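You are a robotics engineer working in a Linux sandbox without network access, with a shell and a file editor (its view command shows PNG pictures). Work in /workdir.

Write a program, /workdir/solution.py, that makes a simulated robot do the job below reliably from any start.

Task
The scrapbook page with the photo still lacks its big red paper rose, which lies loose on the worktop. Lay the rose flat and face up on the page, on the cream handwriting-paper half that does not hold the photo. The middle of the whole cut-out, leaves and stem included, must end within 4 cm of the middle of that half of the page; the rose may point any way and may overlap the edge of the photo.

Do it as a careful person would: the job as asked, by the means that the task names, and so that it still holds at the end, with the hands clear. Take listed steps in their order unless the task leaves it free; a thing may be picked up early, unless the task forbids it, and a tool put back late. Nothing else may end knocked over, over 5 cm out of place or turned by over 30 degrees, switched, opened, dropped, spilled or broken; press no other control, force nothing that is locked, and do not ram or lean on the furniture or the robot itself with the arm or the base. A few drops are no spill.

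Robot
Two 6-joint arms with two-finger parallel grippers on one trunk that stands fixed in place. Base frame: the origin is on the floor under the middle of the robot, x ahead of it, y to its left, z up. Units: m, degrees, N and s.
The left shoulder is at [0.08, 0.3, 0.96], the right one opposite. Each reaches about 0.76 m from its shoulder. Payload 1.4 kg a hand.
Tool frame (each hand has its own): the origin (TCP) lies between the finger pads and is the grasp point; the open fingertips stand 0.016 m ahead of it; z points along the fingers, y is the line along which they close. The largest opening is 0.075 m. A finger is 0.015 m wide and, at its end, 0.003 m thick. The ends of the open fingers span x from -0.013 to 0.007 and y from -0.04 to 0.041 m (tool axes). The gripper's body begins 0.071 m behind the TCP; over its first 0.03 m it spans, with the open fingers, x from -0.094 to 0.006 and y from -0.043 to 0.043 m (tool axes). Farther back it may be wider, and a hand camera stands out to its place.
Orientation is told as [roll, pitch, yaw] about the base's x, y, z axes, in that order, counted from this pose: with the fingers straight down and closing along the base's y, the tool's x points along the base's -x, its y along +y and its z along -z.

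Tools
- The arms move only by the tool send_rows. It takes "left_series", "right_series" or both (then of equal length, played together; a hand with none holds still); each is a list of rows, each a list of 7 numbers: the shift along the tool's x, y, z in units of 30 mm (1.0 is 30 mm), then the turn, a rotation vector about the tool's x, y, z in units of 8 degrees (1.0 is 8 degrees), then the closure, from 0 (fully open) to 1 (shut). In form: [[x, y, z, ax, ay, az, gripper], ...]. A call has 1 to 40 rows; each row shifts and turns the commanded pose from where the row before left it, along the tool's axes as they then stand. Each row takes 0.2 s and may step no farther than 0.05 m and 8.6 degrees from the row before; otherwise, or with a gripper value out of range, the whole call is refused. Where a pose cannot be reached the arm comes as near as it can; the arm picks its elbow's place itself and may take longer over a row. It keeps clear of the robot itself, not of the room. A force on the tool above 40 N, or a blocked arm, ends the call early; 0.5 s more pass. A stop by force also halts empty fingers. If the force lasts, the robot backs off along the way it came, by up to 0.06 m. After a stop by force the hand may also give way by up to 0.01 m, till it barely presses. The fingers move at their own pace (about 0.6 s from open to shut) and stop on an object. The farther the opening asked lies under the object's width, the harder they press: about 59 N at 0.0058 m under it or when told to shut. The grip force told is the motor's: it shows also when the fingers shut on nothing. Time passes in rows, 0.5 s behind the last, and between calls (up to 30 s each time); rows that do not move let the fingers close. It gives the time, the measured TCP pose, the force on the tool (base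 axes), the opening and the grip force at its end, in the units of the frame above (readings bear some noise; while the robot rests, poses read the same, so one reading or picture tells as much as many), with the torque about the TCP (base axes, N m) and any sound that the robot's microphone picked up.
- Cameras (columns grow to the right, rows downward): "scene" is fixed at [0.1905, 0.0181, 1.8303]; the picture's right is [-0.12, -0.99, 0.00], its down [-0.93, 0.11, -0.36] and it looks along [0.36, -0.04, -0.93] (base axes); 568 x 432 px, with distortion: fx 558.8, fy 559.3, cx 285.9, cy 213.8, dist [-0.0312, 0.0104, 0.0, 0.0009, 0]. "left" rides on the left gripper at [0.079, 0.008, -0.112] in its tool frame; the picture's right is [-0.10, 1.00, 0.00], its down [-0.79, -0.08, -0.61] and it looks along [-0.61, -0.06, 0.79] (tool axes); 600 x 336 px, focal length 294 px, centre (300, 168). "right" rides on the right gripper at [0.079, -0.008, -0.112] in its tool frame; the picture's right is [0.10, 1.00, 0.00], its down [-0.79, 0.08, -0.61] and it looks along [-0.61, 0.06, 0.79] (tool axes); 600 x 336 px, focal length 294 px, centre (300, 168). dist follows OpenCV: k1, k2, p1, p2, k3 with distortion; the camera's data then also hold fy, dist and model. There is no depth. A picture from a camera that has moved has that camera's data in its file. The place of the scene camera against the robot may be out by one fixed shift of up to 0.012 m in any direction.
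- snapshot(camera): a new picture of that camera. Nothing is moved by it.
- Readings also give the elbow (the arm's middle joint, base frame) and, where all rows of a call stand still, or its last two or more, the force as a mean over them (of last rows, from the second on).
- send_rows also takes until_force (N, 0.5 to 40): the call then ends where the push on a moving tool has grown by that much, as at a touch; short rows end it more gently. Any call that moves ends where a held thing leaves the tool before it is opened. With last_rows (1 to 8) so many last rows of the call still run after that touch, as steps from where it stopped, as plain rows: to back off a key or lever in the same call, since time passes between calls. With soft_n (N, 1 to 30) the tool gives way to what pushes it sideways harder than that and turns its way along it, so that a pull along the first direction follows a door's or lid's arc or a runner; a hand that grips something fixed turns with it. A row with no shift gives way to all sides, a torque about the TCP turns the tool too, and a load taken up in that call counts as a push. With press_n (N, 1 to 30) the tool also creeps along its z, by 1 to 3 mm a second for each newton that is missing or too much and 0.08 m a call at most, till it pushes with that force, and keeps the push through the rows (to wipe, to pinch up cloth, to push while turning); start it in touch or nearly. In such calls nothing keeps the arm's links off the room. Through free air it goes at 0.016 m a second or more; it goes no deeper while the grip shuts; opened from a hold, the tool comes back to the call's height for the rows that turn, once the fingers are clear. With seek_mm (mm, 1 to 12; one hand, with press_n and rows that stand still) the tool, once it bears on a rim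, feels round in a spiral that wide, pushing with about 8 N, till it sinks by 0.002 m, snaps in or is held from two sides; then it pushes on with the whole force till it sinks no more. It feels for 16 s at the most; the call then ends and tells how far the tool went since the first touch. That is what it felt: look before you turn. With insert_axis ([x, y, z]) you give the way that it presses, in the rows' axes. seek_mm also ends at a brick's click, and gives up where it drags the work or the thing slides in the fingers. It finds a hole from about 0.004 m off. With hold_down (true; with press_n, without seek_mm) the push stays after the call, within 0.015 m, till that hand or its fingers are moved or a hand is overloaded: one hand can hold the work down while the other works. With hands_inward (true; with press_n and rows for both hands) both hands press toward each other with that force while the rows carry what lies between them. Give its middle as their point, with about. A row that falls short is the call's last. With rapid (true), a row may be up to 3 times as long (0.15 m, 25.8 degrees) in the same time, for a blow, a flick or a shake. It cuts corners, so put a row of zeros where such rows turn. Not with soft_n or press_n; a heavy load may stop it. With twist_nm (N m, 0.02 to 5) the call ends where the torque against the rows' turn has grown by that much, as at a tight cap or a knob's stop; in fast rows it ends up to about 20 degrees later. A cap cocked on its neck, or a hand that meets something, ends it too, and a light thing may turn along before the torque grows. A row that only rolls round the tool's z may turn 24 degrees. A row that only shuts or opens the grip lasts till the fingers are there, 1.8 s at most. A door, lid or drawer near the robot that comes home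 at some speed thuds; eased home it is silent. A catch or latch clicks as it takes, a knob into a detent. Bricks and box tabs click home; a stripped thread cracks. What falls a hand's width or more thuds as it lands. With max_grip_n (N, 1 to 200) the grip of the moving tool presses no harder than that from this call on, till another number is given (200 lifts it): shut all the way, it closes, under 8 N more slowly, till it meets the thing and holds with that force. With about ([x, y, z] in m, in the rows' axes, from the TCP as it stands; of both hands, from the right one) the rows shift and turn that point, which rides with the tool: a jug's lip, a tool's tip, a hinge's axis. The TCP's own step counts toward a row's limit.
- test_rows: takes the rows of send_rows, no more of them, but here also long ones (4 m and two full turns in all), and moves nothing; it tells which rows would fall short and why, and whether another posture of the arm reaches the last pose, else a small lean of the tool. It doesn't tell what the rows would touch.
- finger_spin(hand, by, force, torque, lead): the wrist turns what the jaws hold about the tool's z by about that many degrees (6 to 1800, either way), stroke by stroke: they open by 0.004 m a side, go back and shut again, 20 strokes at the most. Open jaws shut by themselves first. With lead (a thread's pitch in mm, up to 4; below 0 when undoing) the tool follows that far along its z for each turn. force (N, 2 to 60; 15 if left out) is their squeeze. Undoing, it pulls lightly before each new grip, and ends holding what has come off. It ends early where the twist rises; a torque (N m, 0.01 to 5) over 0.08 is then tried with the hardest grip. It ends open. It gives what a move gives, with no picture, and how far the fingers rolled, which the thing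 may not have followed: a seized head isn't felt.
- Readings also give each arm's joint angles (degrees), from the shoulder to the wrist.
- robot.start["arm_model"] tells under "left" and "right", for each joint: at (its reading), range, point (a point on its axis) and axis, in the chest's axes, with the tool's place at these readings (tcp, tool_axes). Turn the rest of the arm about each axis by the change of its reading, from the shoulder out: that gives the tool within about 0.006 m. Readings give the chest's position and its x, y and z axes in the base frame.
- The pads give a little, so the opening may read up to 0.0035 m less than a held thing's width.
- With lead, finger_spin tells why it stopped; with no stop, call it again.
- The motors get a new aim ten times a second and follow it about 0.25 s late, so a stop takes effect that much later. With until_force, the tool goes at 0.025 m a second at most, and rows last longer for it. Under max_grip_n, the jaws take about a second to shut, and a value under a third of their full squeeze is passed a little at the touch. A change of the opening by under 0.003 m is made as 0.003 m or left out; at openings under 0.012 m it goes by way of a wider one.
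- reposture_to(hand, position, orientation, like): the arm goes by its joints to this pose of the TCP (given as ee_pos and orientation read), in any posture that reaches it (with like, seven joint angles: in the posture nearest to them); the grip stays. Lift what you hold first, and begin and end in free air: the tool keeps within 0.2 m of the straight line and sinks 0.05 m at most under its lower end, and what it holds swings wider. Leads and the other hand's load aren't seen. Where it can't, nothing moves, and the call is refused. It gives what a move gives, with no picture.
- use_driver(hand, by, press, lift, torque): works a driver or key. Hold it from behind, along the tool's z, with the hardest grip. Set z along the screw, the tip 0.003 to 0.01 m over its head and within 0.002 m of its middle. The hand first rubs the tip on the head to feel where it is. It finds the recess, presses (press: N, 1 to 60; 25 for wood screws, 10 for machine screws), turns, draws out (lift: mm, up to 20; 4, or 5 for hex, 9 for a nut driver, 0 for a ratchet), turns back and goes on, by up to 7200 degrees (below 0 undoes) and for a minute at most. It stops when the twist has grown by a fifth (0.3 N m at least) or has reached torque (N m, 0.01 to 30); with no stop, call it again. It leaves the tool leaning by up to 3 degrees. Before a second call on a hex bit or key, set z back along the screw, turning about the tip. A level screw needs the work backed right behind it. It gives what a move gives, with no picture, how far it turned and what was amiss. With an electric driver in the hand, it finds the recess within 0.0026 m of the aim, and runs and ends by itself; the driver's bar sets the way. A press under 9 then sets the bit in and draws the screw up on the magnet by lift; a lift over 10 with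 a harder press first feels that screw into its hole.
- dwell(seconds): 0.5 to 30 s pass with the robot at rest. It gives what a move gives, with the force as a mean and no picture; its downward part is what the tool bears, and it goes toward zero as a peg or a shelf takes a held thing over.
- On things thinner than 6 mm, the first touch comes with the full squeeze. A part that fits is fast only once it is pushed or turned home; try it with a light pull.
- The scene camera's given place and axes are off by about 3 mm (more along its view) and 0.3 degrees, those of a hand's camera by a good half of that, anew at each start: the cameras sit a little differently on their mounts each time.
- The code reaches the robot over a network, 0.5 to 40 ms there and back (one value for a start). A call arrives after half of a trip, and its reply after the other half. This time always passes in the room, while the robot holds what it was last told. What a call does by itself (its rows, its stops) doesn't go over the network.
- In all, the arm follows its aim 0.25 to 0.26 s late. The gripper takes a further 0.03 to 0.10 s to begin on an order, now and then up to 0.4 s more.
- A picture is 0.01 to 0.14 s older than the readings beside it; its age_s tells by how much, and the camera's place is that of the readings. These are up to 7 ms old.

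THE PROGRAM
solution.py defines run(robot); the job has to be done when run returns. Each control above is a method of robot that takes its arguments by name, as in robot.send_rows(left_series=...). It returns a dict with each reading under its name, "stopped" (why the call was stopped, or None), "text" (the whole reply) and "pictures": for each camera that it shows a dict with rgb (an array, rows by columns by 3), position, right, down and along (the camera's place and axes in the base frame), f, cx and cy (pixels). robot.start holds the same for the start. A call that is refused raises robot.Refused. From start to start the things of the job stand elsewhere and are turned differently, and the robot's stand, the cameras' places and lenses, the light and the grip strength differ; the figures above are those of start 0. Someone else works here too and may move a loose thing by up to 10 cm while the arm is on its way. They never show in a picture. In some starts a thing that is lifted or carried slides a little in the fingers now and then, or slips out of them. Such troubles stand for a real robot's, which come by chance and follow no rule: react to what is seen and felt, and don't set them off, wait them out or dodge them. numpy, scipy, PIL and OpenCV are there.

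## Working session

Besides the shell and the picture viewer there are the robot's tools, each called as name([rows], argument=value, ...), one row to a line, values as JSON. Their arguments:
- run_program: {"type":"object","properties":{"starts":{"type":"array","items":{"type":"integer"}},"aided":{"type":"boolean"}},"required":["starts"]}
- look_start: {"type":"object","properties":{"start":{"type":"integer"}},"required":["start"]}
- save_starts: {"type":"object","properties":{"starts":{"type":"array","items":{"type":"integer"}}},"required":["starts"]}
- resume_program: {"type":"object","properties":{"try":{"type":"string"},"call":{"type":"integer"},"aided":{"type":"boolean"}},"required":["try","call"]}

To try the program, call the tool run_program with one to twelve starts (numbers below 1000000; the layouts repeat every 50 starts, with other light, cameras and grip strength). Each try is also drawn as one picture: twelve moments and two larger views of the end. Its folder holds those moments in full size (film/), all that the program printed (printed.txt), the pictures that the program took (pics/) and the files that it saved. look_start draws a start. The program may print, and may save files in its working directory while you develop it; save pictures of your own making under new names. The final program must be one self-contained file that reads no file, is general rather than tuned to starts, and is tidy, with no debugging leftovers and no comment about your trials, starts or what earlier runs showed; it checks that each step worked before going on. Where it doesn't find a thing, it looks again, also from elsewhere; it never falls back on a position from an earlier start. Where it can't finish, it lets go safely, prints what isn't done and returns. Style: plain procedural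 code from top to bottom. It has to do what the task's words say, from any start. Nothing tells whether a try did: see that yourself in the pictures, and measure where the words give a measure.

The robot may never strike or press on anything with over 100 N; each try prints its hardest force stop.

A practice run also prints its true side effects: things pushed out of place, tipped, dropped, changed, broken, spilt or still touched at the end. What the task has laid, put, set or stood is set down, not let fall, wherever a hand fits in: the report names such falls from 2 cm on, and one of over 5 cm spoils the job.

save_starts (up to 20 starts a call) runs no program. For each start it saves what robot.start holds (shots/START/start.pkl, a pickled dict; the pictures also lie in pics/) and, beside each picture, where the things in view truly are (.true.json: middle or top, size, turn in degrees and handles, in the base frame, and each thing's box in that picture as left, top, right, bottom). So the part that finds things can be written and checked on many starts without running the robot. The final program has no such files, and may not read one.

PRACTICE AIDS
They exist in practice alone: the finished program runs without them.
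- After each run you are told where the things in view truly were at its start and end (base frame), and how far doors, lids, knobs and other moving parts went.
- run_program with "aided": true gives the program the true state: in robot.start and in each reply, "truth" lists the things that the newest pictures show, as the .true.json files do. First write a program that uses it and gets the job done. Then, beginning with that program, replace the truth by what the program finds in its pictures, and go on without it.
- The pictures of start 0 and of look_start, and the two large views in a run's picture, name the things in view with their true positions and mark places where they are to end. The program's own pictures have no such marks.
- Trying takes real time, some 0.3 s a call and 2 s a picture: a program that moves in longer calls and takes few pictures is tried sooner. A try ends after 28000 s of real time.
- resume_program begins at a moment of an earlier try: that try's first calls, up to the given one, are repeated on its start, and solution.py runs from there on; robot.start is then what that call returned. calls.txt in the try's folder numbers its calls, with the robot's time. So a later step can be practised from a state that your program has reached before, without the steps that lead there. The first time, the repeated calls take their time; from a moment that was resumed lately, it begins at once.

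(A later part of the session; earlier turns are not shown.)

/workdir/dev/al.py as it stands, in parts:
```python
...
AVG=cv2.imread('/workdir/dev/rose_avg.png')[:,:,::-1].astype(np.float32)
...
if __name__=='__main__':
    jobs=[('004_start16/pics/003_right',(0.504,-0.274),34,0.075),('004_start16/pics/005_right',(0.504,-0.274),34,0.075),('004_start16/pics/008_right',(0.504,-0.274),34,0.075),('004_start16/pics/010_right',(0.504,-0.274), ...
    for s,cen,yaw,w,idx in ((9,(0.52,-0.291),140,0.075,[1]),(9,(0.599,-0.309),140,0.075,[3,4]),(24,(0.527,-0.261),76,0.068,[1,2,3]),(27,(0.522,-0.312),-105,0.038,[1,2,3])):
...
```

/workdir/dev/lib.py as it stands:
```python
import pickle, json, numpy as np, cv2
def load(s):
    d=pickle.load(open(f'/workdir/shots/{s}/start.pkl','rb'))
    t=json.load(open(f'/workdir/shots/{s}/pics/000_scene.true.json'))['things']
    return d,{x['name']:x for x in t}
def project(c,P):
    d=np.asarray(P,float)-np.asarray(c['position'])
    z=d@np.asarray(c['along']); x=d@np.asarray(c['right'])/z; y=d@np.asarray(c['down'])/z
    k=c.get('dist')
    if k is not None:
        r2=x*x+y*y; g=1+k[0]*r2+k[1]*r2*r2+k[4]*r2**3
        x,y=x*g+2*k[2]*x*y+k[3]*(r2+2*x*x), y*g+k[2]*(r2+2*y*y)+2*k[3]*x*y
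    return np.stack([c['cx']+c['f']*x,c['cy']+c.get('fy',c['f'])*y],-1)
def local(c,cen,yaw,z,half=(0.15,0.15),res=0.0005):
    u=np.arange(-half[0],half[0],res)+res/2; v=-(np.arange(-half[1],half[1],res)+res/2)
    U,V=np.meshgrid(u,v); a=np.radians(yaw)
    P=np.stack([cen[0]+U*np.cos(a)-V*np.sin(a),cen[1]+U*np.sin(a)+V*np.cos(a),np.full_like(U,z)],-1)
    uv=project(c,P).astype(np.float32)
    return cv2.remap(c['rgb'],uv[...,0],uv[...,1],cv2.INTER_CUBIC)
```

View /workdir/dev/v.png

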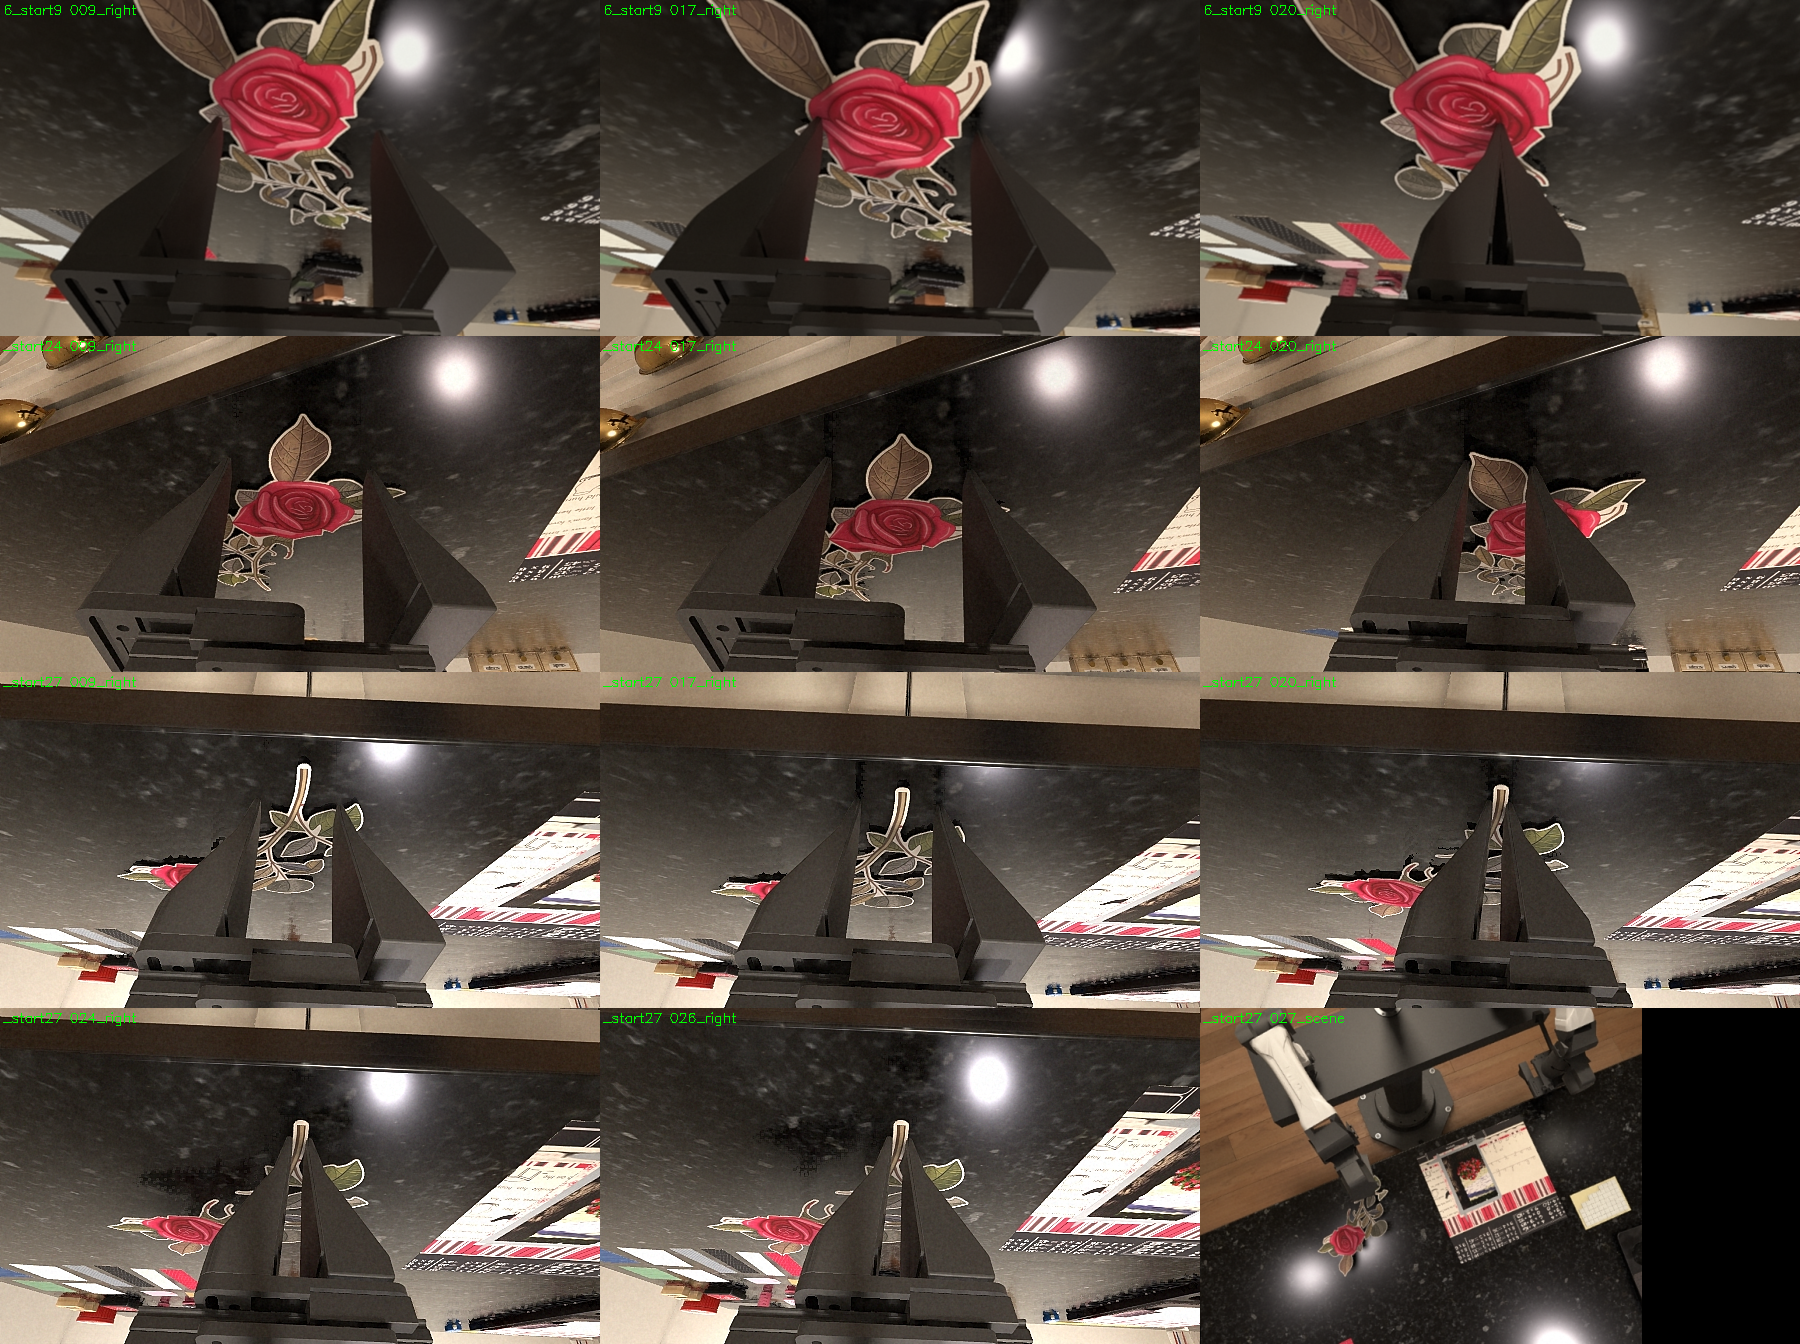

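```bash
cd /workdir/dev; export OMP_NUM_THREADS=1 OPENBLAS_NUM_THREADS=1; sed -i "s#('004_start16/pics/008_right',(0.504,-0.274),34#('004_start16/pics/008_right',(0.475,-0.338),35#; s#('004_start16/pics/010_right',(0.504,-0.274),34#('004_start16/pics/010_right',(0.475,-0.338),35#; s#'005_start16/pics/005_right'#sorted(glob.glob('../runs/005_start16/pics/*right.png'))[1][8:-4]#" al.py; time python3 al.py && python3 - <<'E'
import pickle,numpy as np,cv2
o=pickle.load(open('rects.pkl','rb'))
num=0;den=0
from al import AVG,M
for rect,valid,sv,cost in o:
    if cost>1500: continue
    w=(valid>0.99)*np.minimum(sv,0.8)**4; w=cv2.GaussianBlur(cv2.erode(w.astype(np.float32),np.ones((9,9))),(0,0),2)
    m=M&(valid>0.99); g=AVG[m].mean(0)/rect[m].mean(0)
    num=num+rect*g*w[...,None]; den=den+w[...,None]
S=np.clip((num+AVG*1e-5)/(den+1e-5),0,255).astype(np.uint8)
cv2.imwrite('rose_sharp.png',S[:,:,::-1])
cv2.imwrite('v.png',cv2.resize(S[40:730,20:540,::-1],None,fx=1.5,fy=1.5,interpolation=cv2.INTER_CUBIC))
E
```

```text
004_start16/pics/003_right [-0.4 -0.5 -2. ] [-1.1  0.5  3. ] 800
004_start16/pics/005_right [-0.1 -0.3 -2.1] [ 6.9 21.   2.6] 961
004_start16/pics/008_right [ 0.5 -0.6 -1.9] [-2.3  0.8  2.6] 1052
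004_start16/pics/010_right [ 1.  -0.4 -1.8] [-2.6  1.4  2.9] 1664
005_start16/pics/004_right [-0.5 -0.4 -2. ] [-1.1  0.8  3.2] 803
006_start9/pics/003_right [-1.7  0.4  1.2] [0.7 1.2 1.5] 642
006_start9/pics/009_right [-1.6  0.6  0.7] [1.4 3.5 1.6] 1188
006_start9/pics/014_right [-1.6  0.7  0.7] [1.2 3.3 1.2] 1289
006_start24/pics/003_right [2.1 0.7 1. ] [-3.6 -2.3  0.8] 1065
006_start24/pics/005_right [1.9 0.6 1. ] [-2.3 -2.1  0.3] 1265
006_start24/pics/009_right [1.8 0.6 0.9] [-1.2 -2.5 -0.5] 1306
006_start27/pics/003_right [-0.2 -0.7  2.9] [-4.3  0.6  4.4] 1114
006_start27/pics/005_right [-0.3 -0.6  2.9] [-4.8  0.4  5. ] 1213
006_start27/pics/009_right [-0.3 -0.7  3. ] [-3.7  1.2  4.1] 1370
real	0m38.943s
user	0m38.570s
sys	0m0.355s
```

View /workdir/dev/v.png

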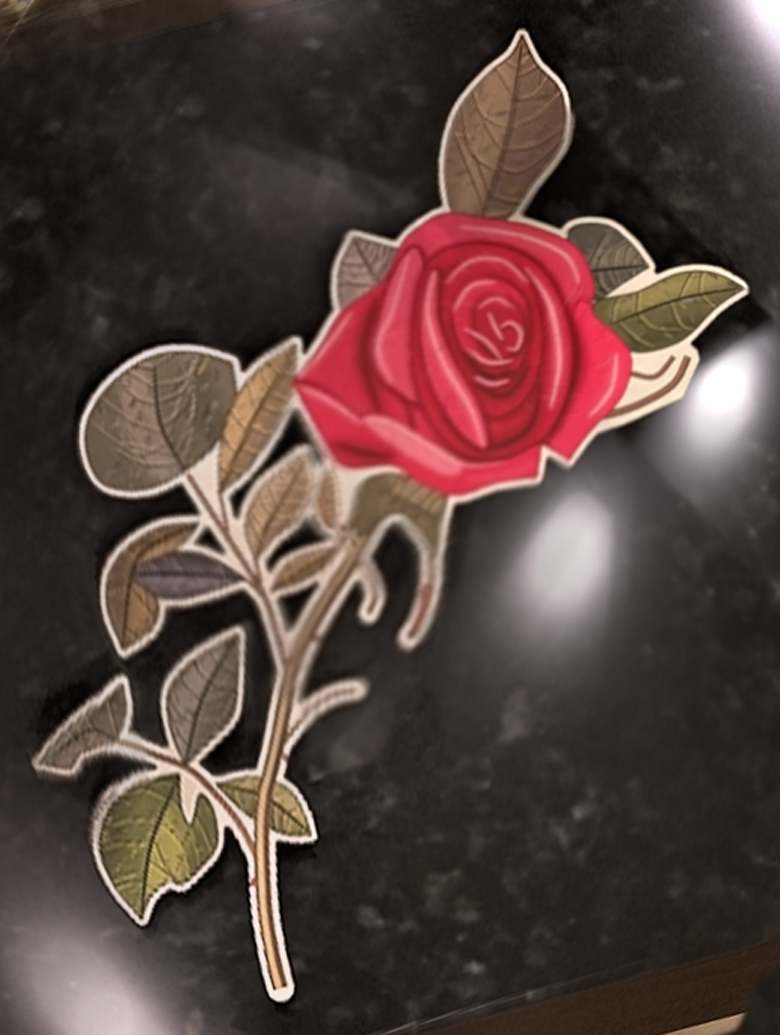

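```bash
cd /workdir/dev; export OMP_NUM_THREADS=1 OPENBLAS_NUM_THREADS=1; cat > poly.py <<'E'
import numpy as np, cv2, textwrap
O=[(523,29),(538,62),(562,84),(573,118),(563,155),(538,188),(523,215),(562,227),(578,217),(610,218),(640,240),(654,270),(690,264),(725,272),(748,290),(715,315),(688,342),(699,358),(684,398),(604,430),(570,466),(549,457),(543,485),(454,501),(444,555),(438,610),(412,649),(398,639),(416,595),(419,555),(403,519),(385,524),(370,552),(385,595),(376,623),(360,615),(362,590),(353,572),(322,645),(303,680),(300,705),(330,684),(360,678),(368,693),(340,704),(305,735),(284,775),(305,795),(317,842),(278,840),(280,900),(295,992),(283,1002),(270,996),(252,910),(246,855),(226,826),(219,858),(185,891),(165,890),(143,925),(105,880),(92,835),(103,795),(130,773),(160,765),(125,751),(92,757),(72,775),(34,768),(55,733),(124,676),(132,705),(127,735),(170,747),(161,705),(178,665),(241,627),(246,670),(240,715),(197,762),(217,777),(258,770),(268,720),(273,665),(250,595),(205,597),(168,604),(160,633),(122,657),(104,610),(104,565),(135,530),(198,515),(203,527),(190,543),(225,557),(205,520),(180,487),(140,498),(100,488),(80,450),(86,405),(120,365),(170,345),(215,347),(243,360),(246,372),(298,337),(303,360),(330,320),(332,272),(350,231),(395,240),(410,224),(443,207),(439,160),(450,110),(480,72),(510,50)]
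H=[[(295,408),(310,442),(275,462),(246,500),(242,535),(226,495),(270,450)],[(314,516),(328,536),(290,550),(268,572),(266,562)],[(280,600),(318,585),(290,640)]]
B=[(445,211),(520,220),(565,237),(590,265),(595,312),(628,350),(630,378),(603,422),(568,461),(546,445),(539,479),(452,495),(395,467),(340,466),(295,385),(335,320),(385,275),(402,238)]
W=[[(630,354),(688,345),(698,358),(684,397),(606,428),(632,380)],[(600,297),(645,270),(660,274),(620,292)],[(186,472),(216,446),(226,500),(240,545),(228,552)],[(338,470),(375,470),(352,500),(350,530),(336,535)]]
def mm(p): p=np.array(p,float)+0.5; return np.round(np.c_[p[:,0]*0.26667-104.27,137.27-p[:,1]*0.26667]).astype(int)
def txt(p): return ' '.join(f'{a},{b}' for a,b in mm(p))
if __name__=='__main__':
    im=cv2.imread('rose_sharp.png'); im=cv2.resize(im[40:730,20:540],None,fx=1.5,fy=1.5,interpolation=cv2.INTER_CUBIC)
    for p in [O,B]+H+W:
        q=mm(p); q=np.c_[(q[:,0]+104.27)/0.26667,(137.27-q[:,1])/0.26667]-0.5
        cv2.polylines(im,[np.int32(q*16)],True,(0,255,0),1,cv2.LINE_AA,4); print(textwrap.fill(txt(p),110)); print()
    cv2.imwrite('v.png',im)
    m=np.zeros((300,300),np.uint8); cv2.fillPoly(m,[mm(p)+150 for p in [O]+H],1); y,x=np.nonzero(m); print('centroid',x.mean()-150,y.mean()-150,len(x))
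E
python3 poly.py
```

```text
35,129 39,121 46,115 49,106 46,96 39,87 35,80 46,77 50,79 59,79 67,73 70,65 80,67 89,65 95,60 87,53 79,46
82,42 78,31 57,22 48,13 42,15 41,8 17,4 14,-11 13,-26 6,-36 2,-33 7,-22 8,-11 3,-1 -1,-3 -5,-10 -1,-22 -4,-29
-8,-27 -8,-20 -10,-15 -18,-35 -23,-44 -24,-51 -16,-45 -8,-44 -6,-48 -13,-51 -23,-59 -28,-70 -23,-75 -20,-87
-30,-87 -29,-103 -25,-127 -29,-130 -32,-128 -37,-106 -39,-91 -44,-83 -46,-92 -55,-100 -60,-100 -66,-110
-76,-98 -80,-86 -77,-75 -69,-69 -61,-67 -71,-63 -80,-65 -85,-70 -95,-68 -89,-58 -71,-43 -69,-51 -70,-59
-59,-62 -61,-51 -57,-40 -40,-30 -39,-42 -40,-54 -52,-66 -46,-70 -35,-68 -33,-55 -31,-40 -37,-22 -49,-22
-59,-24 -61,-32 -72,-38 -76,-26 -76,-14 -68,-4 -51,0 -50,-3 -53,-8 -44,-11 -49,-2 -56,7 -67,4 -77,7 -83,17
-81,29 -72,40 -59,45 -47,45 -39,41 -39,38 -25,47 -23,41 -16,52 -16,65 -11,76 1,73 5,77 14,82 13,94 16,108
24,118 32,124

15,81 35,78 47,74 53,66 55,54 63,44 64,36 57,25 47,14 41,18 40,9 16,5 1,13 -13,13 -25,34 -15,52 -1,64 3,74

-25,28 -21,19 -31,14 -39,4 -40,-6 -44,5 -32,17

-20,0 -17,-6 -27,-10 -33,-15 -33,-13

-29,-23 -19,-19 -27,-34

64,43 79,45 82,42 78,31 57,23 64,36

56,58 68,65 72,64 61,59

-55,11 -47,18 -44,4 -40,-8 -43,-10

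-14,12 -4,12 -10,4 -11,-4 -15,-6

centroid -8.46321781558865 11.453209057925676 15986
```

View /workdir/dev/v.png

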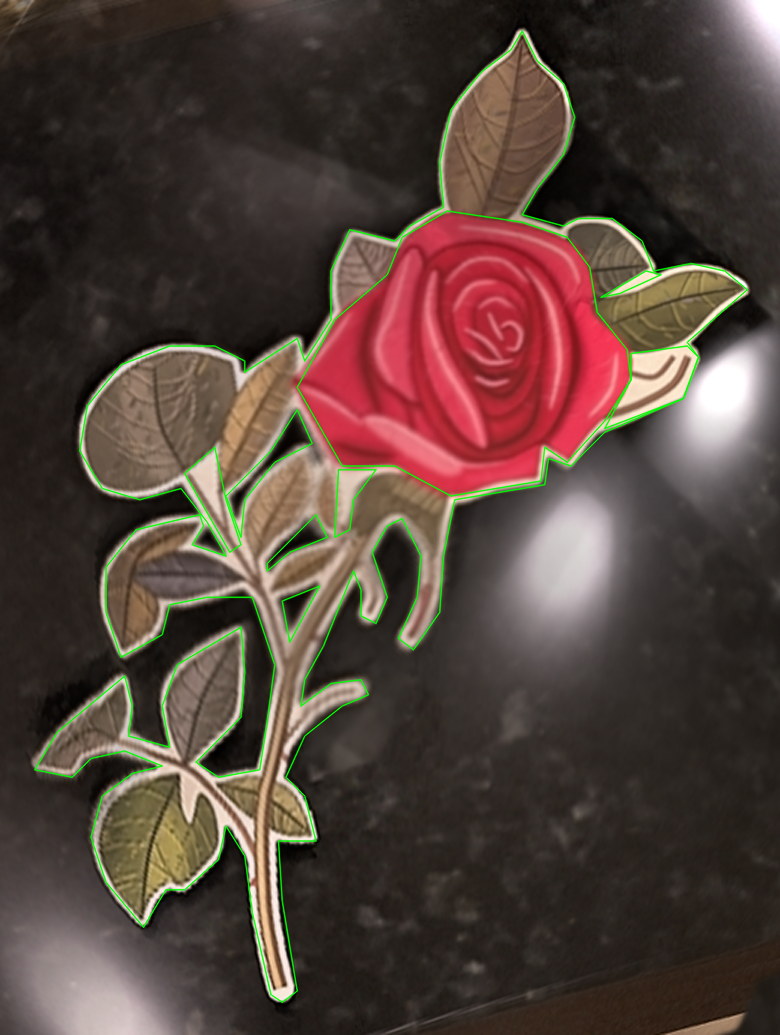

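```bash
cd /workdir/dev; export OMP_NUM_THREADS=1 OPENBLAS_NUM_THREADS=1; cat > p1_head.py <<'E'
"""Lay the paper rose on the free half of the scrapbook page.

The rose is a thin card on foam pads, so the fingertips can take it from above. It is carried by its stem. Where the
stem is out of reach or points the wrong way, the rose is first drawn round on the worktop by a lightly held leaf.
Poses are 4x4 matrices in the base frame; lengths are in metres, angles in degrees.
"""
import cv2
import numpy as np
from scipy.spatial.transform import Rotation

WORKTOP = 0.90      # nominal height; the hand camera and the fingertips find the true one before each grip
CARD = 0.0045       # height of the rose's face over what it lies on

# The rose's shape in mm, about the middle of the cut-out, with the bloom toward +y.
ROSE_OUTLINE = """
    35,129 39,121 46,115 49,106 46,96 39,87 35,80 46,77 50,79 59,79 67,73 70,65 80,67 89,65 95,60 87,53 79,46 82,42
    78,31 57,22 48,13 42,15 41,8 17,4 14,-11 13,-26 6,-36 2,-33 7,-22 8,-11 3,-1 -1,-3 -5,-10 -1,-22 -4,-29 -8,-27
    -8,-20 -10,-15 -18,-35 -23,-44 -24,-51 -16,-45 -8,-44 -6,-48 -13,-51 -23,-59 -28,-70 -23,-75 -20,-87 -30,-87
    -29,-103 -25,-127 -29,-130 -32,-128 -37,-106 -39,-91 -44,-83 -46,-92 -55,-100 -60,-100 -66,-110 -76,-98 -80,-86
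    -77,-75 -69,-69 -61,-67 -71,-63 -80,-65 -85,-70 -95,-68 -89,-58 -71,-43 -69,-51 -70,-59 -59,-62 -61,-51 -57,-40
    -40,-30 -39,-42 -40,-54 -52,-66 -46,-70 -35,-68 -33,-55 -31,-40 -37,-22 -49,-22 -59,-24 -61,-32 -72,-38 -76,-26
    -76,-14 -68,-4 -51,0 -50,-3 -53,-8 -44,-11 -49,-2 -56,7 -67,4 -77,7 -83,17 -81,29 -72,40 -59,45 -47,45 -39,41
    -39,38 -25,47 -23,41 -16,52 -16,65 -11,76 1,73 5,77 14,82 13,94 16,108 24,118 32,124"""
ROSE_HOLES = ("-25,28 -21,19 -31,14 -39,4 -40,-6 -44,5 -32,17", "-20,0 -17,-6 -27,-10 -33,-15 -33,-13",
              "-29,-23 -19,-19 -27,-34")
ROSE_WHITES = ("64,43 79,45 82,42 78,31 57,23 64,36", "56,58 68,65 72,64 61,59", "-55,11 -47,18 -44,4 -40,-8 -43,-10",
               "-14,12 -4,12 -10,4 -11,-4 -15,-6")
ROSE_BLOOM = """15,81 35,78 47,74 53,66 55,54 63,44 64,36 57,25 47,14 41,18 40,9 16,5 1,13 -13,13 -25,34 -15,52 -1,64
    3,74"""
DARK, CREAM, RED, LEAF, GREY = (40, 38, 36), (232, 220, 196), (215, 55, 80), (128, 110, 86), (160, 158, 156)
CANVAS = 360        # a model is a square RGBA picture of that many mm, one pixel each
CANVAS_TO_PLANE = np.array([[0.001, 0, -0.0005 * (CANVAS - 1)], [0, 0.001, -0.0005 * (CANVAS - 1)], [0, 0, 1]])
E
cat > p2_vision.py <<'E'


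# ---------------------------------------------------------------- poses

def shift(x, y, z):
    pose = np.eye(4)
    pose[:3, 3] = x, y, z
    return pose


def turn(x, y, z):
    """The turn by this rotation vector."""
    pose = np.eye(4)
    pose[:3, :3] = cv2.Rodrigues(np.radians([x, y, z], dtype=float))[0]
    return pose


def flat_pose(x, y, z, yaw):
    return shift(x, y, z) @ turn(0, 0, yaw)


def yaw_of(pose):
    return np.degrees(np.arctan2(pose[1, 0], pose[0, 0]))


def slope_of(pose):
    return np.degrees(np.arccos(np.clip(pose[2, 2], -1, 1)))


def wrap(angle):
    return (angle + 180) % 360 - 180


def turned_about(point, rotation):
    return shift(*point) @ rotation @ shift(*-np.asarray(point))


def gap(a, b):
    """The level distance between two poses."""
    return np.linalg.norm(a[:2, 3] - b[:2, 3])


# ---------------------------------------------------------------- models of the rose and the page

def corners(text):
    return np.array([pair.split(",") for pair in text.split()], float)


def box(left, right, low, high):
    return np.array([[left, low], [right, low], [right, high], [left, high]], float)


def region(*polygons):
    """A mask of these polygons at four pixels a mm."""
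    mask = np.zeros((4 * CANVAS, 4 * CANVAS), np.uint8)
    cv2.fillPoly(mask, [np.int32(4 * p + 2 * CANVAS) for p in polygons], 1)
    return mask


def paint(layers):
    canvas = np.zeros((4 * CANVAS, 4 * CANVAS, 4), np.float32)
    for mask, colour in layers:
        canvas[mask > 0] = (*colour, 1)
    return cv2.resize(canvas, (CANVAS, CANVAS), interpolation=cv2.INTER_AREA)


def rose_model():
    card = region(corners(ROSE_OUTLINE), *map(corners, ROSE_HOLES))
    inside_border = cv2.distanceTransform(card, cv2.DIST_L2, 5) > 7
    return paint([(card, CREAM), (inside_border, LEAF), (region(*map(corners, ROSE_WHITES)), CREAM),
                  (region(corners(ROSE_BLOOM)), RED)])


def page_model():
    """The page as one reads it: chalkboard at +y, the photo at +x, the handwriting paper at -x."""
    repeats = np.arange(-168, 160, 63)
    blocks = [box(max(x, -152), min(x + 28, 152), 31, 76) for x in repeats]
    stripes = [box(x + d, x + d + 6, 31, 76) for x in repeats[:-1] for d in (36, 49)]
    flowers = cv2.ellipse2Poly((34, -64), (34, 26), 0, 0, 360, 20)
    return paint([(region(box(-152, 152, -151, 151)), DARK), (region(box(-152, 152, -129, 79)), CREAM),
                  (region(box(-152, -22, 90, 144), box(-14, 152, 102, 151)), (90, 86, 82)),
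                  (region(*blocks), RED), (region(*stripes), (110, 70, 70)),
                  (region(box(-16, 104, -130, 37)), GREY), (region(box(-9, 92, -122, 27)), DARK),
                  (region(box(-9, 66, -52, 11)), (195, 185, 175)), (region(flowers), (130, 55, 48))])


# ---------------------------------------------------------------- finding a model in a picture

def take_view(picture):
    """A picture without distortion, with its lens matrix, its camera's pose and a mask of the usable pixels."""
    lens = np.array([[picture["f"], 0, picture["cx"] - 0.5],
                     [0, picture.get("fy", picture["f"]), picture["cy"] - 0.5], [0, 0, 1]])
    rgb = np.asarray(picture["rgb"], np.float32)
    usable = np.ones(rgb.shape[:2], np.float32)
    if picture.get("dist") is not None:
        rgb, usable = (cv2.undistort(image, lens, np.asarray(picture["dist"], float)) for image in (rgb, usable))
    camera = shift(*picture["position"])
    camera[:3, :3] = Rotation.from_matrix(np.array([picture[axis] for axis in ("right", "down", "along")]).T).as_matrix()
    return {"rgb": rgb, "lens": lens, "camera": camera, "usable": np.float32(usable > 0.99)}


def pixels_of(view, pose, points):
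    """Where points given in the frame of a pose show in the view."""
    seen = (view["lens"] @ (np.linalg.inv(view["camera"]) @ pose)[:3]) @ np.c_[points, np.ones(len(points))].T
    return np.float32(seen[:2] / np.maximum(seen[2], 0.005)).T


def hide_fingers(view, tool, opening):
    for side in (-1, 1):
        finger = np.array([[x, side * (opening / 2 + y), z] for x, y, z in FINGER_HULL])
        cv2.fillConvexPoly(view["usable"], cv2.convexHull(np.int32(pixels_of(view, tool, finger))), 0)
    view["usable"][int(0.75 * len(view["usable"])):] = 0


def plane_to_pixels(view, pose):
    return view["lens"] @ (np.linalg.inv(view["camera"]) @ pose)[:3, [0, 1, 3]]


def blur(image, sigma, weight=None):
    if weight is None:
        return cv2.GaussianBlur(image, (0, 0), sigma)
    return blur(image * weight[..., None], sigma) / (blur(weight, sigma)[..., None] + 1e-4)


def features(rgb, usable, sigma):
    """Local contrast in brightness and in redness, freed of the strength and colour of the light."""
    channels = np.dstack([rgb[..., 1], rgb[..., 0] - rgb[..., 1]])
    band = (blur(channels, sigma, usable) - blur(channels, 3 * sigma, usable)) * usable[..., None]
    return band / np.sqrt(blur(band * band, 3 * sigma) + np.float32([6, 12]) ** 2)


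def sample(image, pixels):
    return cv2.remap(image, pixels[:, None], None, cv2.INTER_LINEAR)[:, 0]


def candidates(view, model, planes, span, yaws, count):
    """The likeliest poses of the model within span of the origin of any of the planes, at any of the yaws."""
    cell = 0.004
    size = int(CANVAS * 0.001 / cell)
    wide = size + 2 * int(span / cell)
    grid = np.array([[cell, 0, -cell * (wide - 1) / 2], [0, cell, -cell * (wide - 1) / 2], [0, 0, 1]])
    small = cv2.resize(model, (size, size), interpolation=cv2.INTER_AREA)
    patterns = [features(small[..., :3] + (1 - small[..., 3:]) * np.float32(ground), np.ones((size, size), np.float32),
                         1.2) for ground in (DARK, CREAM)]
    found = []
    for plane in planes:
        to_pixels = plane_to_pixels(view, plane) @ grid
        top, usable = (cv2.warpPerspective(image, to_pixels, (wide, wide), flags=cv2.WARP_INVERSE_MAP | cv2.INTER_LINEAR)
                       for image in (blur(view["rgb"], 0.8), view["usable"]))
        ahead = np.tensordot(to_pixels[2, 1::-1], np.indices((wide, wide)), 1) + to_pixels[2, 2] > 0
        top = features(top, np.float32((usable > 0.99) & ahead), 1.2)
        for yaw in yaws:
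            spin = cv2.getRotationMatrix2D(((size - 1) / 2,) * 2, -float(yaw), 1)
            for pattern in patterns:
                scores = cv2.matchTemplate(top, cv2.warpAffine(pattern, spin, (size, size)), cv2.TM_CCORR)
                _, score, _, place = cv2.minMaxLoc(scores)
                x, y = (np.array(place) - (wide - size) / 2) * cell
                found.append((score, plane @ flat_pose(x, y, 0, yaw)))
    chosen = []
    for _, pose in sorted(found, key=lambda entry: -entry[0]):
        if len(chosen) < count and all(gap(pose, other) > 0.02 or abs(wrap(yaw_of(pose) - yaw_of(other))) > 15
                                       for other in chosen):
            chosen.append(pose)
    return chosen


def draw(view, model, pose):
    """The view as it would be with the model at this pose, on the blurred surroundings."""
    high, wide = view["usable"].shape
    double = np.array([[2, 0, 0.5], [0, 2, 0.5], [0, 0, 1]])
    layer = cv2.warpPerspective(model, double @ plane_to_pixels(view, pose) @ CANVAS_TO_PLANE, (2 * wide, 2 * high))
    layer = cv2.resize(layer, (wide, high), interpolation=cv2.INTER_AREA)
    around = view["usable"] * (cv2.dilate(layer[..., 3], np.ones((3, 3))) < 0.02)
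    return layer[..., :3] + (1 - layer[..., 3:]) * blur(view["rgb"], 6, around)


def fit(view, model, pose, sigmas, keep_level):
    """Refine a pose from coarse to fine. Gives it with the likeness (up to 1) and the share of the model in view."""
    rows, columns = np.nonzero(cv2.dilate(model[..., 3], np.ones((9, 9)))[::2, ::2] > 0.5)
    points = np.c_[2 * columns, 2 * rows, np.ones(len(rows))] @ CANVAS_TO_PLANE.T * [1, 1, 0]
    points = points[::1 + len(points) // 9000]
    nudges = [shift(0.001, 0, 0), shift(0, 0.001, 0), turn(0, 0, 0.5), shift(0, 0, 0.001), turn(0.5, 0, 0),
              turn(0, 0.5, 0)][:3 if keep_level else 6]
    usable = cv2.erode(view["usable"], np.ones((3, 3)))
    for sigma in sigmas:
        actual = features(view["rgb"], view["usable"], sigma)
        wanted = sample(features(draw(view, model, pose), view["usable"], sigma), pixels_of(view, pose, points))
        for _ in range(5):
            pixels = pixels_of(view, pose, points)
            weight = sample(usable, pixels)[:, None]
            seen = sample(actual, pixels)
            slopes = np.array([((sample(actual, pixels_of(view, pose @ nudge, points)) - seen) * weight).ravel()
                               for nudge in nudges], float)
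            step = np.zeros(6)
            step[:len(nudges)] = np.linalg.solve(slopes @ slopes.T + 0.3 * np.eye(len(nudges)),
                                                 slopes @ ((wanted - seen) * weight).ravel())
            step *= 1.3 / max(1, np.abs(step).max() / 6)
            pose = pose @ shift(*step[[0, 1, 3]] * 0.001) @ turn(*step[[4, 5, 2]] * 0.5)
    seen, wanted = seen * weight, wanted * weight
    likeness = (seen * wanted).sum() / np.sqrt((seen ** 2).sum() * (wanted ** 2).sum() + 1e-6)
    return pose, float(likeness), float(weight.mean())


def best_fit(view, model, poses, sigmas, keep_level):
    """The first of the poses that fits well, else the one that fits best; None if none is like the model."""
    best, best_likeness = None, LIKE_ENOUGH
    for guess in poses:
        pose, likeness, share = fit(view, model, guess, sigmas, keep_level)
        NOTE(likeness, share)
        if likeness > best_likeness and share > 0.3:
            best, best_likeness = pose, likeness
        if best_likeness > SURELY_LIKE:
            break
    return best


def find_from_above(view, model, height, near=None):
    """The model's pose on a level plane in the scene camera's view, anywhere before the robot or near a pose."""
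    if near is None:
        poses = candidates(view, model, [shift(0.55, -0.1, height)], 0.5, np.arange(0, 360, 6), 5)
    else:
        plane = flat_pose(near[0, 3], near[1, 3], height, yaw_of(near))
        poses = candidates(view, model, [plane], 0.13, np.arange(-12, 13, 4), 3)
    return best_fit(view, model, poses, (2, 1.2, 0.8), True)


def find_from_hand(view, model, near, span=0.13, twist=12):
    """The model's full pose in a hand camera's view, which may look some degrees higher or lower than it is told."""
    eye, across = view["camera"][:3, 3], view["camera"][:3, 0]
    planes = [turned_about(eye, turn(*across * error)) @ near for error in (0, -2, 2, -4.5, 4.5)]
    poses = candidates(view, model, planes, span, np.arange(-twist, twist + 1, 4), 4)
    return best_fit(view, model, poses, (5, 3, 2, 1.3, 1.3), False)
E
cat > p0_dev.py <<'E'
FINGER_HULL=[(0.008,-0.002,0.019),(0.008,0.005,0.019),(-0.006,-0.002,0.019),(-0.006,0.005,0.019),(0.008,-0.002,-0.07),(-0.05,-0.002,-0.07),(0.008,0.028,-0.07),(-0.05,0.028,-0.07)]
LIKE_ENOUGH,SURELY_LIKE=0.3,0.99
LOG=[]
def NOTE(*a): LOG.append(tuple(np.round(a,2).tolist()))
E
cat > t_scene.py <<'E'
import time,lib
for f in ('p1_head','p0_dev','p2_vision'): exec(open(f+'.py').read())
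RM,PM=rose_model(),page_model()
for s in range(40):
    d,g=lib.load(s); v=take_view(d['pictures']['scene']); t=time.time(); out=[]
    for m,h,n in ((RM,0.9045,'paper rose'),(PM,0.901,'scrapbook page')):
        LOG.clear(); p=find_from_above(v,m,h)
        out.append(np.r_[(p[:2,3]-g[n]['centre'][:2])*1000,wrap(yaw_of(p)-g[n]['yaw'])].round(0).astype(int) if p is not None else None); out.append((LOG[0],max(l[0] for l in LOG[1:])))
    print(s,*out,round(time.time()-t,1))
E
python3 t_scene.py
```

```text
0 [-6  7  0] ((0.78, 1.0), 0.09) [-6  4  1] ((0.53, 1.0), 0.25) 3.1
1 [2 4 0] ((0.82, 1.0), 0.14) [4 4 1] ((0.49, 0.99), 0.18) 2.9
2 [ -4 -13   1] ((0.76, 1.0), 0.04) [ -3 -16   1] ((0.49, 1.0), 0.16) 2.9
3 [-6  8  0] ((0.81, 1.0), 0.19) [-6  4  1] ((0.68, 1.0), 0.19) 2.9
4 [-2 -4  0] ((0.76, 1.0), 0.07) [-2 -7  1] ((0.57, 1.0), 0.12) 2.8
5 [-2 -4  0] ((0.81, 1.0), 0.25) [-1 -7  0] ((0.67, 1.0), 0.09) 2.8
6 [-8  1  0] ((0.79, 1.0), 0.1) [-7 -1  1] ((0.55, 1.0), 0.06) 2.9
7 [-13  -1   0] ((0.76, 1.0), 0.08) [-12  -5   0] ((0.58, 1.0), 0.19) 2.9
8 [-1  4  0] ((0.73, 1.0), 0.09) [-2 -1  1] ((0.5, 1.0), 0.12) 3.0
9 [-8  7  0] ((0.79, 1.0), 0.12) [-7  4  0] ((0.61, 1.0), 0.13) 2.9
10 [ -1 -13   0] ((0.84, 1.0), 0.17) [ -1 -15   1] ((0.66, 1.0), 0.18) 2.9
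11 [-19   6   0] ((0.77, 1.0), 0.3) [-17   2   0] ((0.63, 1.0), 0.27) 3.0
12 [-11  -6   0] ((0.69, 1.0), 0.06) [-11  -9   1] ((0.53, 1.0), 0.17) 2.9
13 [1 3 0] ((0.74, 1.0), 0.1) [5 0 0] ((0.54, 1.0), 0.17) 3.0
14 [7 4 0] ((0.75, 1.0), 0.15) [ 8 -1  0] ((0.63, 1.0), 0.17) 3.0
15 [-1 -6  0] ((0.76, 1.0), 0.1) [ 0 -7  1] ((0.51, 1.0), 0.11) 3.1
16 [ 2 18  0] ((0.72, 1.0), 0.11) [ 1 14  1] ((0.56, 1.0), 0.18) 3.0
17 [-7  3  1] ((0.77, 1.0), 0.21) [-7  0  1] ((0.61, 1.0), 0.14) 2.8
18 [9 6 0] ((0.75, 1.0), 0.1) [10  3  1] ((0.59, 1.0), 0.17) 2.9
19 [4 9 0] ((0.79, 1.0), 0.17) [6 8 0] ((0.64, 1.0), 0.18) 2.9
20 [ 5 -1  0] ((0.78, 1.0), 0.1) [ 4 -4  1] ((0.54, 1.0), 0.02) 2.7
21 [-2 -5  1] ((0.81, 1.0), 0.11) [-1 -6  1] ((0.51, 1.0), 0.26) 2.8
22 [-7 -7  0] ((0.8, 1.0), 0.14) [ -6 -10   1] ((0.61, 1.0), 0.13) 2.8
23 [3 8 0] ((0.74, 1.0), 0.12) [4 5 1] ((0.59, 1.0), 0.13) 3.0
24 [ 0 -9  0] ((0.7, 1.0), 0.09) [ -1 -12   1] ((0.53, 1.0), 0.16) 3.2
25 [-7  5  0] ((0.8, 1.0), 0.2) [-7  3  1] ((0.64, 1.0), 0.2) 2.8
26 [-6  1  0] ((0.82, 1.0), 0.15) [-8 -1  1] ((0.69, 1.0), 0.28) 2.9
27 [-3  5  0] ((0.77, 1.0), 0.16) [-1  2  0] ((0.59, 1.0), 0.17) 3.0
28 [4 7 0] ((0.77, 1.0), 0.1) [4 4 1] ((0.64, 1.0), 0.19) 3.0
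29 [3 0 0] ((0.78, 1.0), 0.21) [4 0 1] ((0.59, 1.0), 0.18) 3.0
30 [11 -1  0] ((0.74, 1.0), 0.07) [13 -3  1] ((0.52, 0.93), 0.18) 3.1
31 [7 8 0] ((0.69, 1.0), 0.13) [8 3 1] ((0.59, 1.0), 0.13) 2.9
32 [-1 -1  1] ((0.82, 1.0), 0.17) [-1 -3  1] ((0.62, 1.0), 0.26) 2.9
33 [-4  7  0] ((0.79, 1.0), 0.17) [-4  4  1] ((0.62, 1.0), 0.13) 3.0
34 [ 4 12  0] ((0.7, 1.0), 0.1) [5 8 1] ((0.56, 1.0), 0.12) 3.0
35 [-1 -3  0] ((0.79, 1.0), 0.05) [ 0 -4  1] ((0.52, 1.0), 0.15) 3.0
36 [-5 -3  0] ((0.73, 1.0), 0.14) [-2 -6  0] ((0.55, 1.0), 0.17) 2.9
37 [-3 12  0] ((0.79, 1.0), 0.11) [-5  8  1] ((0.55, 1.0), 0.16) 3.1
38 [4 3 0] ((0.77, 1.0), 0.07) [6 2 1] ((0.51, 1.0), 0.16) 2.9
39 [-6 -1  0] ((0.79, 1.0), 0.16) [-5 -4  0] ((0.66, 1.0), 0.24) 3.0
```

```bash
cd /workdir/dev; export OMP_NUM_THREADS=1 OPENBLAS_NUM_THREADS=1; cat > t_hand.py <<'E'
import time,lib,glob,json
for f in ('p1_head','p0_dev','p2_vision'): exec(open(f+'.py').read())
RM=rose_model()
def loadpic(f):
    c=json.load(open(f[:-4]+'.json')); c['rgb']=cv2.imread(f)[:,:,::-1].copy(); return c
d,_=lib.load(0); v0=take_view(d['pictures']['right'])
T0=shift(*d['right_ee_pos']); T0[:3,:3]=Rotation.from_euler('xyz',d['right_orientation'],degrees=True).as_matrix()@np.diag([-1,1,-1.])
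CT=np.linalg.inv(v0['camera'])@T0
jobs=[('004_start16/pics/003_right',(0.504,-0.274),34,0.075),('004_start16/pics/008_right',(0.475,-0.338),35,0.075),('004_start16/pics/010_right',(0.475,-0.338),35,0.075),('004_start16/pics/012_right',(0.475,-0.338),35,0.075)]
for s,cen,yaw,w,idx in ((9,(0.52,-0.291),140,0.075,[1]),(9,(0.599,-0.309),140,0.075,[3,5]),(24,(0.527,-0.261),76,0.068,[1,2,5]),(24,(0.55,-0.217),105,0.03,[6]),(27,(0.522,-0.312),-105,0.038,[1,2,5]),(27,(0.522,-0.312),-105,0.0066,[6])):
    f=sorted(glob.glob(f'../runs/006_start{s}/pics/*right.png'))
    jobs+=[(f[i][8:-4],cen,yaw,w) for i in idx]
ims=[]; rng=np.random.default_rng(0)
for f,cen,yaw,w in jobs:
    v=take_view(loadpic('../runs/'+f+'.png')); hide_fingers(v,v['camera']@CT,w); LOG.clear(); t=time.time()
    p=find_from_hand(v,RM,flat_pose(cen[0]+rng.uniform(-.05,.05),cen[1]+rng.uniform(-.05,.05),0.9045,yaw+rng.uniform(-4,4)))
    print(f,None if p is None else (np.round((p[:3,3]-[*cen,0.9045])*1000,1),np.round(Rotation.from_matrix(p[:3,:3]@turn(0,0,-yaw)[:3,:3]).as_rotvec(degrees=True),1)),LOG,round(time.time()-t,1))
    im=v['rgb'].copy(); im[...,2]+=(1-v['usable'])*60; im=np.uint8(np.clip(im,0,255))[:,:,::-1].copy()
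    if p is not None: cv2.polylines(im,[np.int32(pixels_of(v,p,np.c_[corners(ROSE_OUTLINE)/1000,np.zeros(len(corners(ROSE_OUTLINE)))])*16)],True,(0,255,0),1,cv2.LINE_AA,4)
    ims.append(im)
cv2.imwrite('v.png',np.vstack([np.hstack([ims[i] for i in r]) for r in ((0,2),(10,13))]))
E
python3 t_hand.py
```

```text
004_start16/pics/003_right (array([-18.9,   6.9,  14.4]), array([3.1, 5.5, 4.1])) [(0.54, 0.61), (0.54, 0.61), (0.39, 0.57), (0.18, 0.61)] 1.3
004_start16/pics/008_right (array([-7.3,  7.6,  4.9]), array([1.7, 2.9, 4.4])) [(0.41, 0.91), (0.02, 0.84), (0.11, 0.78), (-0.0, 0.75)] 1.3
004_start16/pics/010_right None [(0.14, 0.92), (0.02, 0.9), (0.11, 0.7), (0.02, 0.95)] 1.3
004_start16/pics/012_right None [(0.14, 0.81), (0.06, 0.74), (0.06, 0.94), (0.06, 0.64)] 1.4
006_start9/pics/003_right None [(0.18, 0.64), (0.11, 0.57), (0.05, 0.53), (0.09, 0.79)] 1.3
006_start9/pics/009_right None [(0.23, 0.78), (0.08, 0.63), (0.1, 0.65), (0.02, 0.75)] 1.3
006_start9/pics/017_right None [(0.24, 0.79), (-0.0, 0.74), (0.06, 0.77), (0.05, 0.55)] 1.3
006_start24/pics/003_right None [(0.29, 0.77), (0.1, 0.82), (0.28, 0.77), (-0.0, 0.8)] 1.3
006_start24/pics/005_right None [(0.24, 0.69), (0.07, 0.69), (0.06, 0.77), (0.01, 0.77)] 1.4
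006_start24/pics/017_right None [(0.09, 0.66), (0.03, 0.72), (0.03, 0.53), (0.0, 0.52)] 1.4
006_start24/pics/020_right (array([-23.2,  11. ,  12.1]), array([-2.3,  3.1, -0.4])) [(0.35, 0.43), (0.08, 0.38), (-0.0, 0.37), (0.34, 0.44)] 1.3
006_start27/pics/003_right (array([-11.2,  -5.7,   3.3]), array([2.7, 3.6, 0.8])) [(0.5, 0.62), (0.5, 0.62), (0.08, 0.57), (0.12, 0.59)] 1.3
006_start27/pics/005_right (array([-15.5,  -4.9,   4.8]), array([3. , 4.3, 1.9])) [(0.43, 0.54), (0.17, 0.48), (0.12, 0.51), (0.11, 0.54)] 1.3
006_start27/pics/017_right None [(0.25, 0.43), (0.17, 0.28), (0.02, 0.3), (0.25, 0.43)] 1.2
006_start27/pics/020_right (array([-23.5,  -6.9,   9.5]), array([8.5, 3.3, 7.3])) [(0.46, 0.45), (0.34, 0.43), (0.28, 0.74), (0.43, 0.44)] 1.3
```

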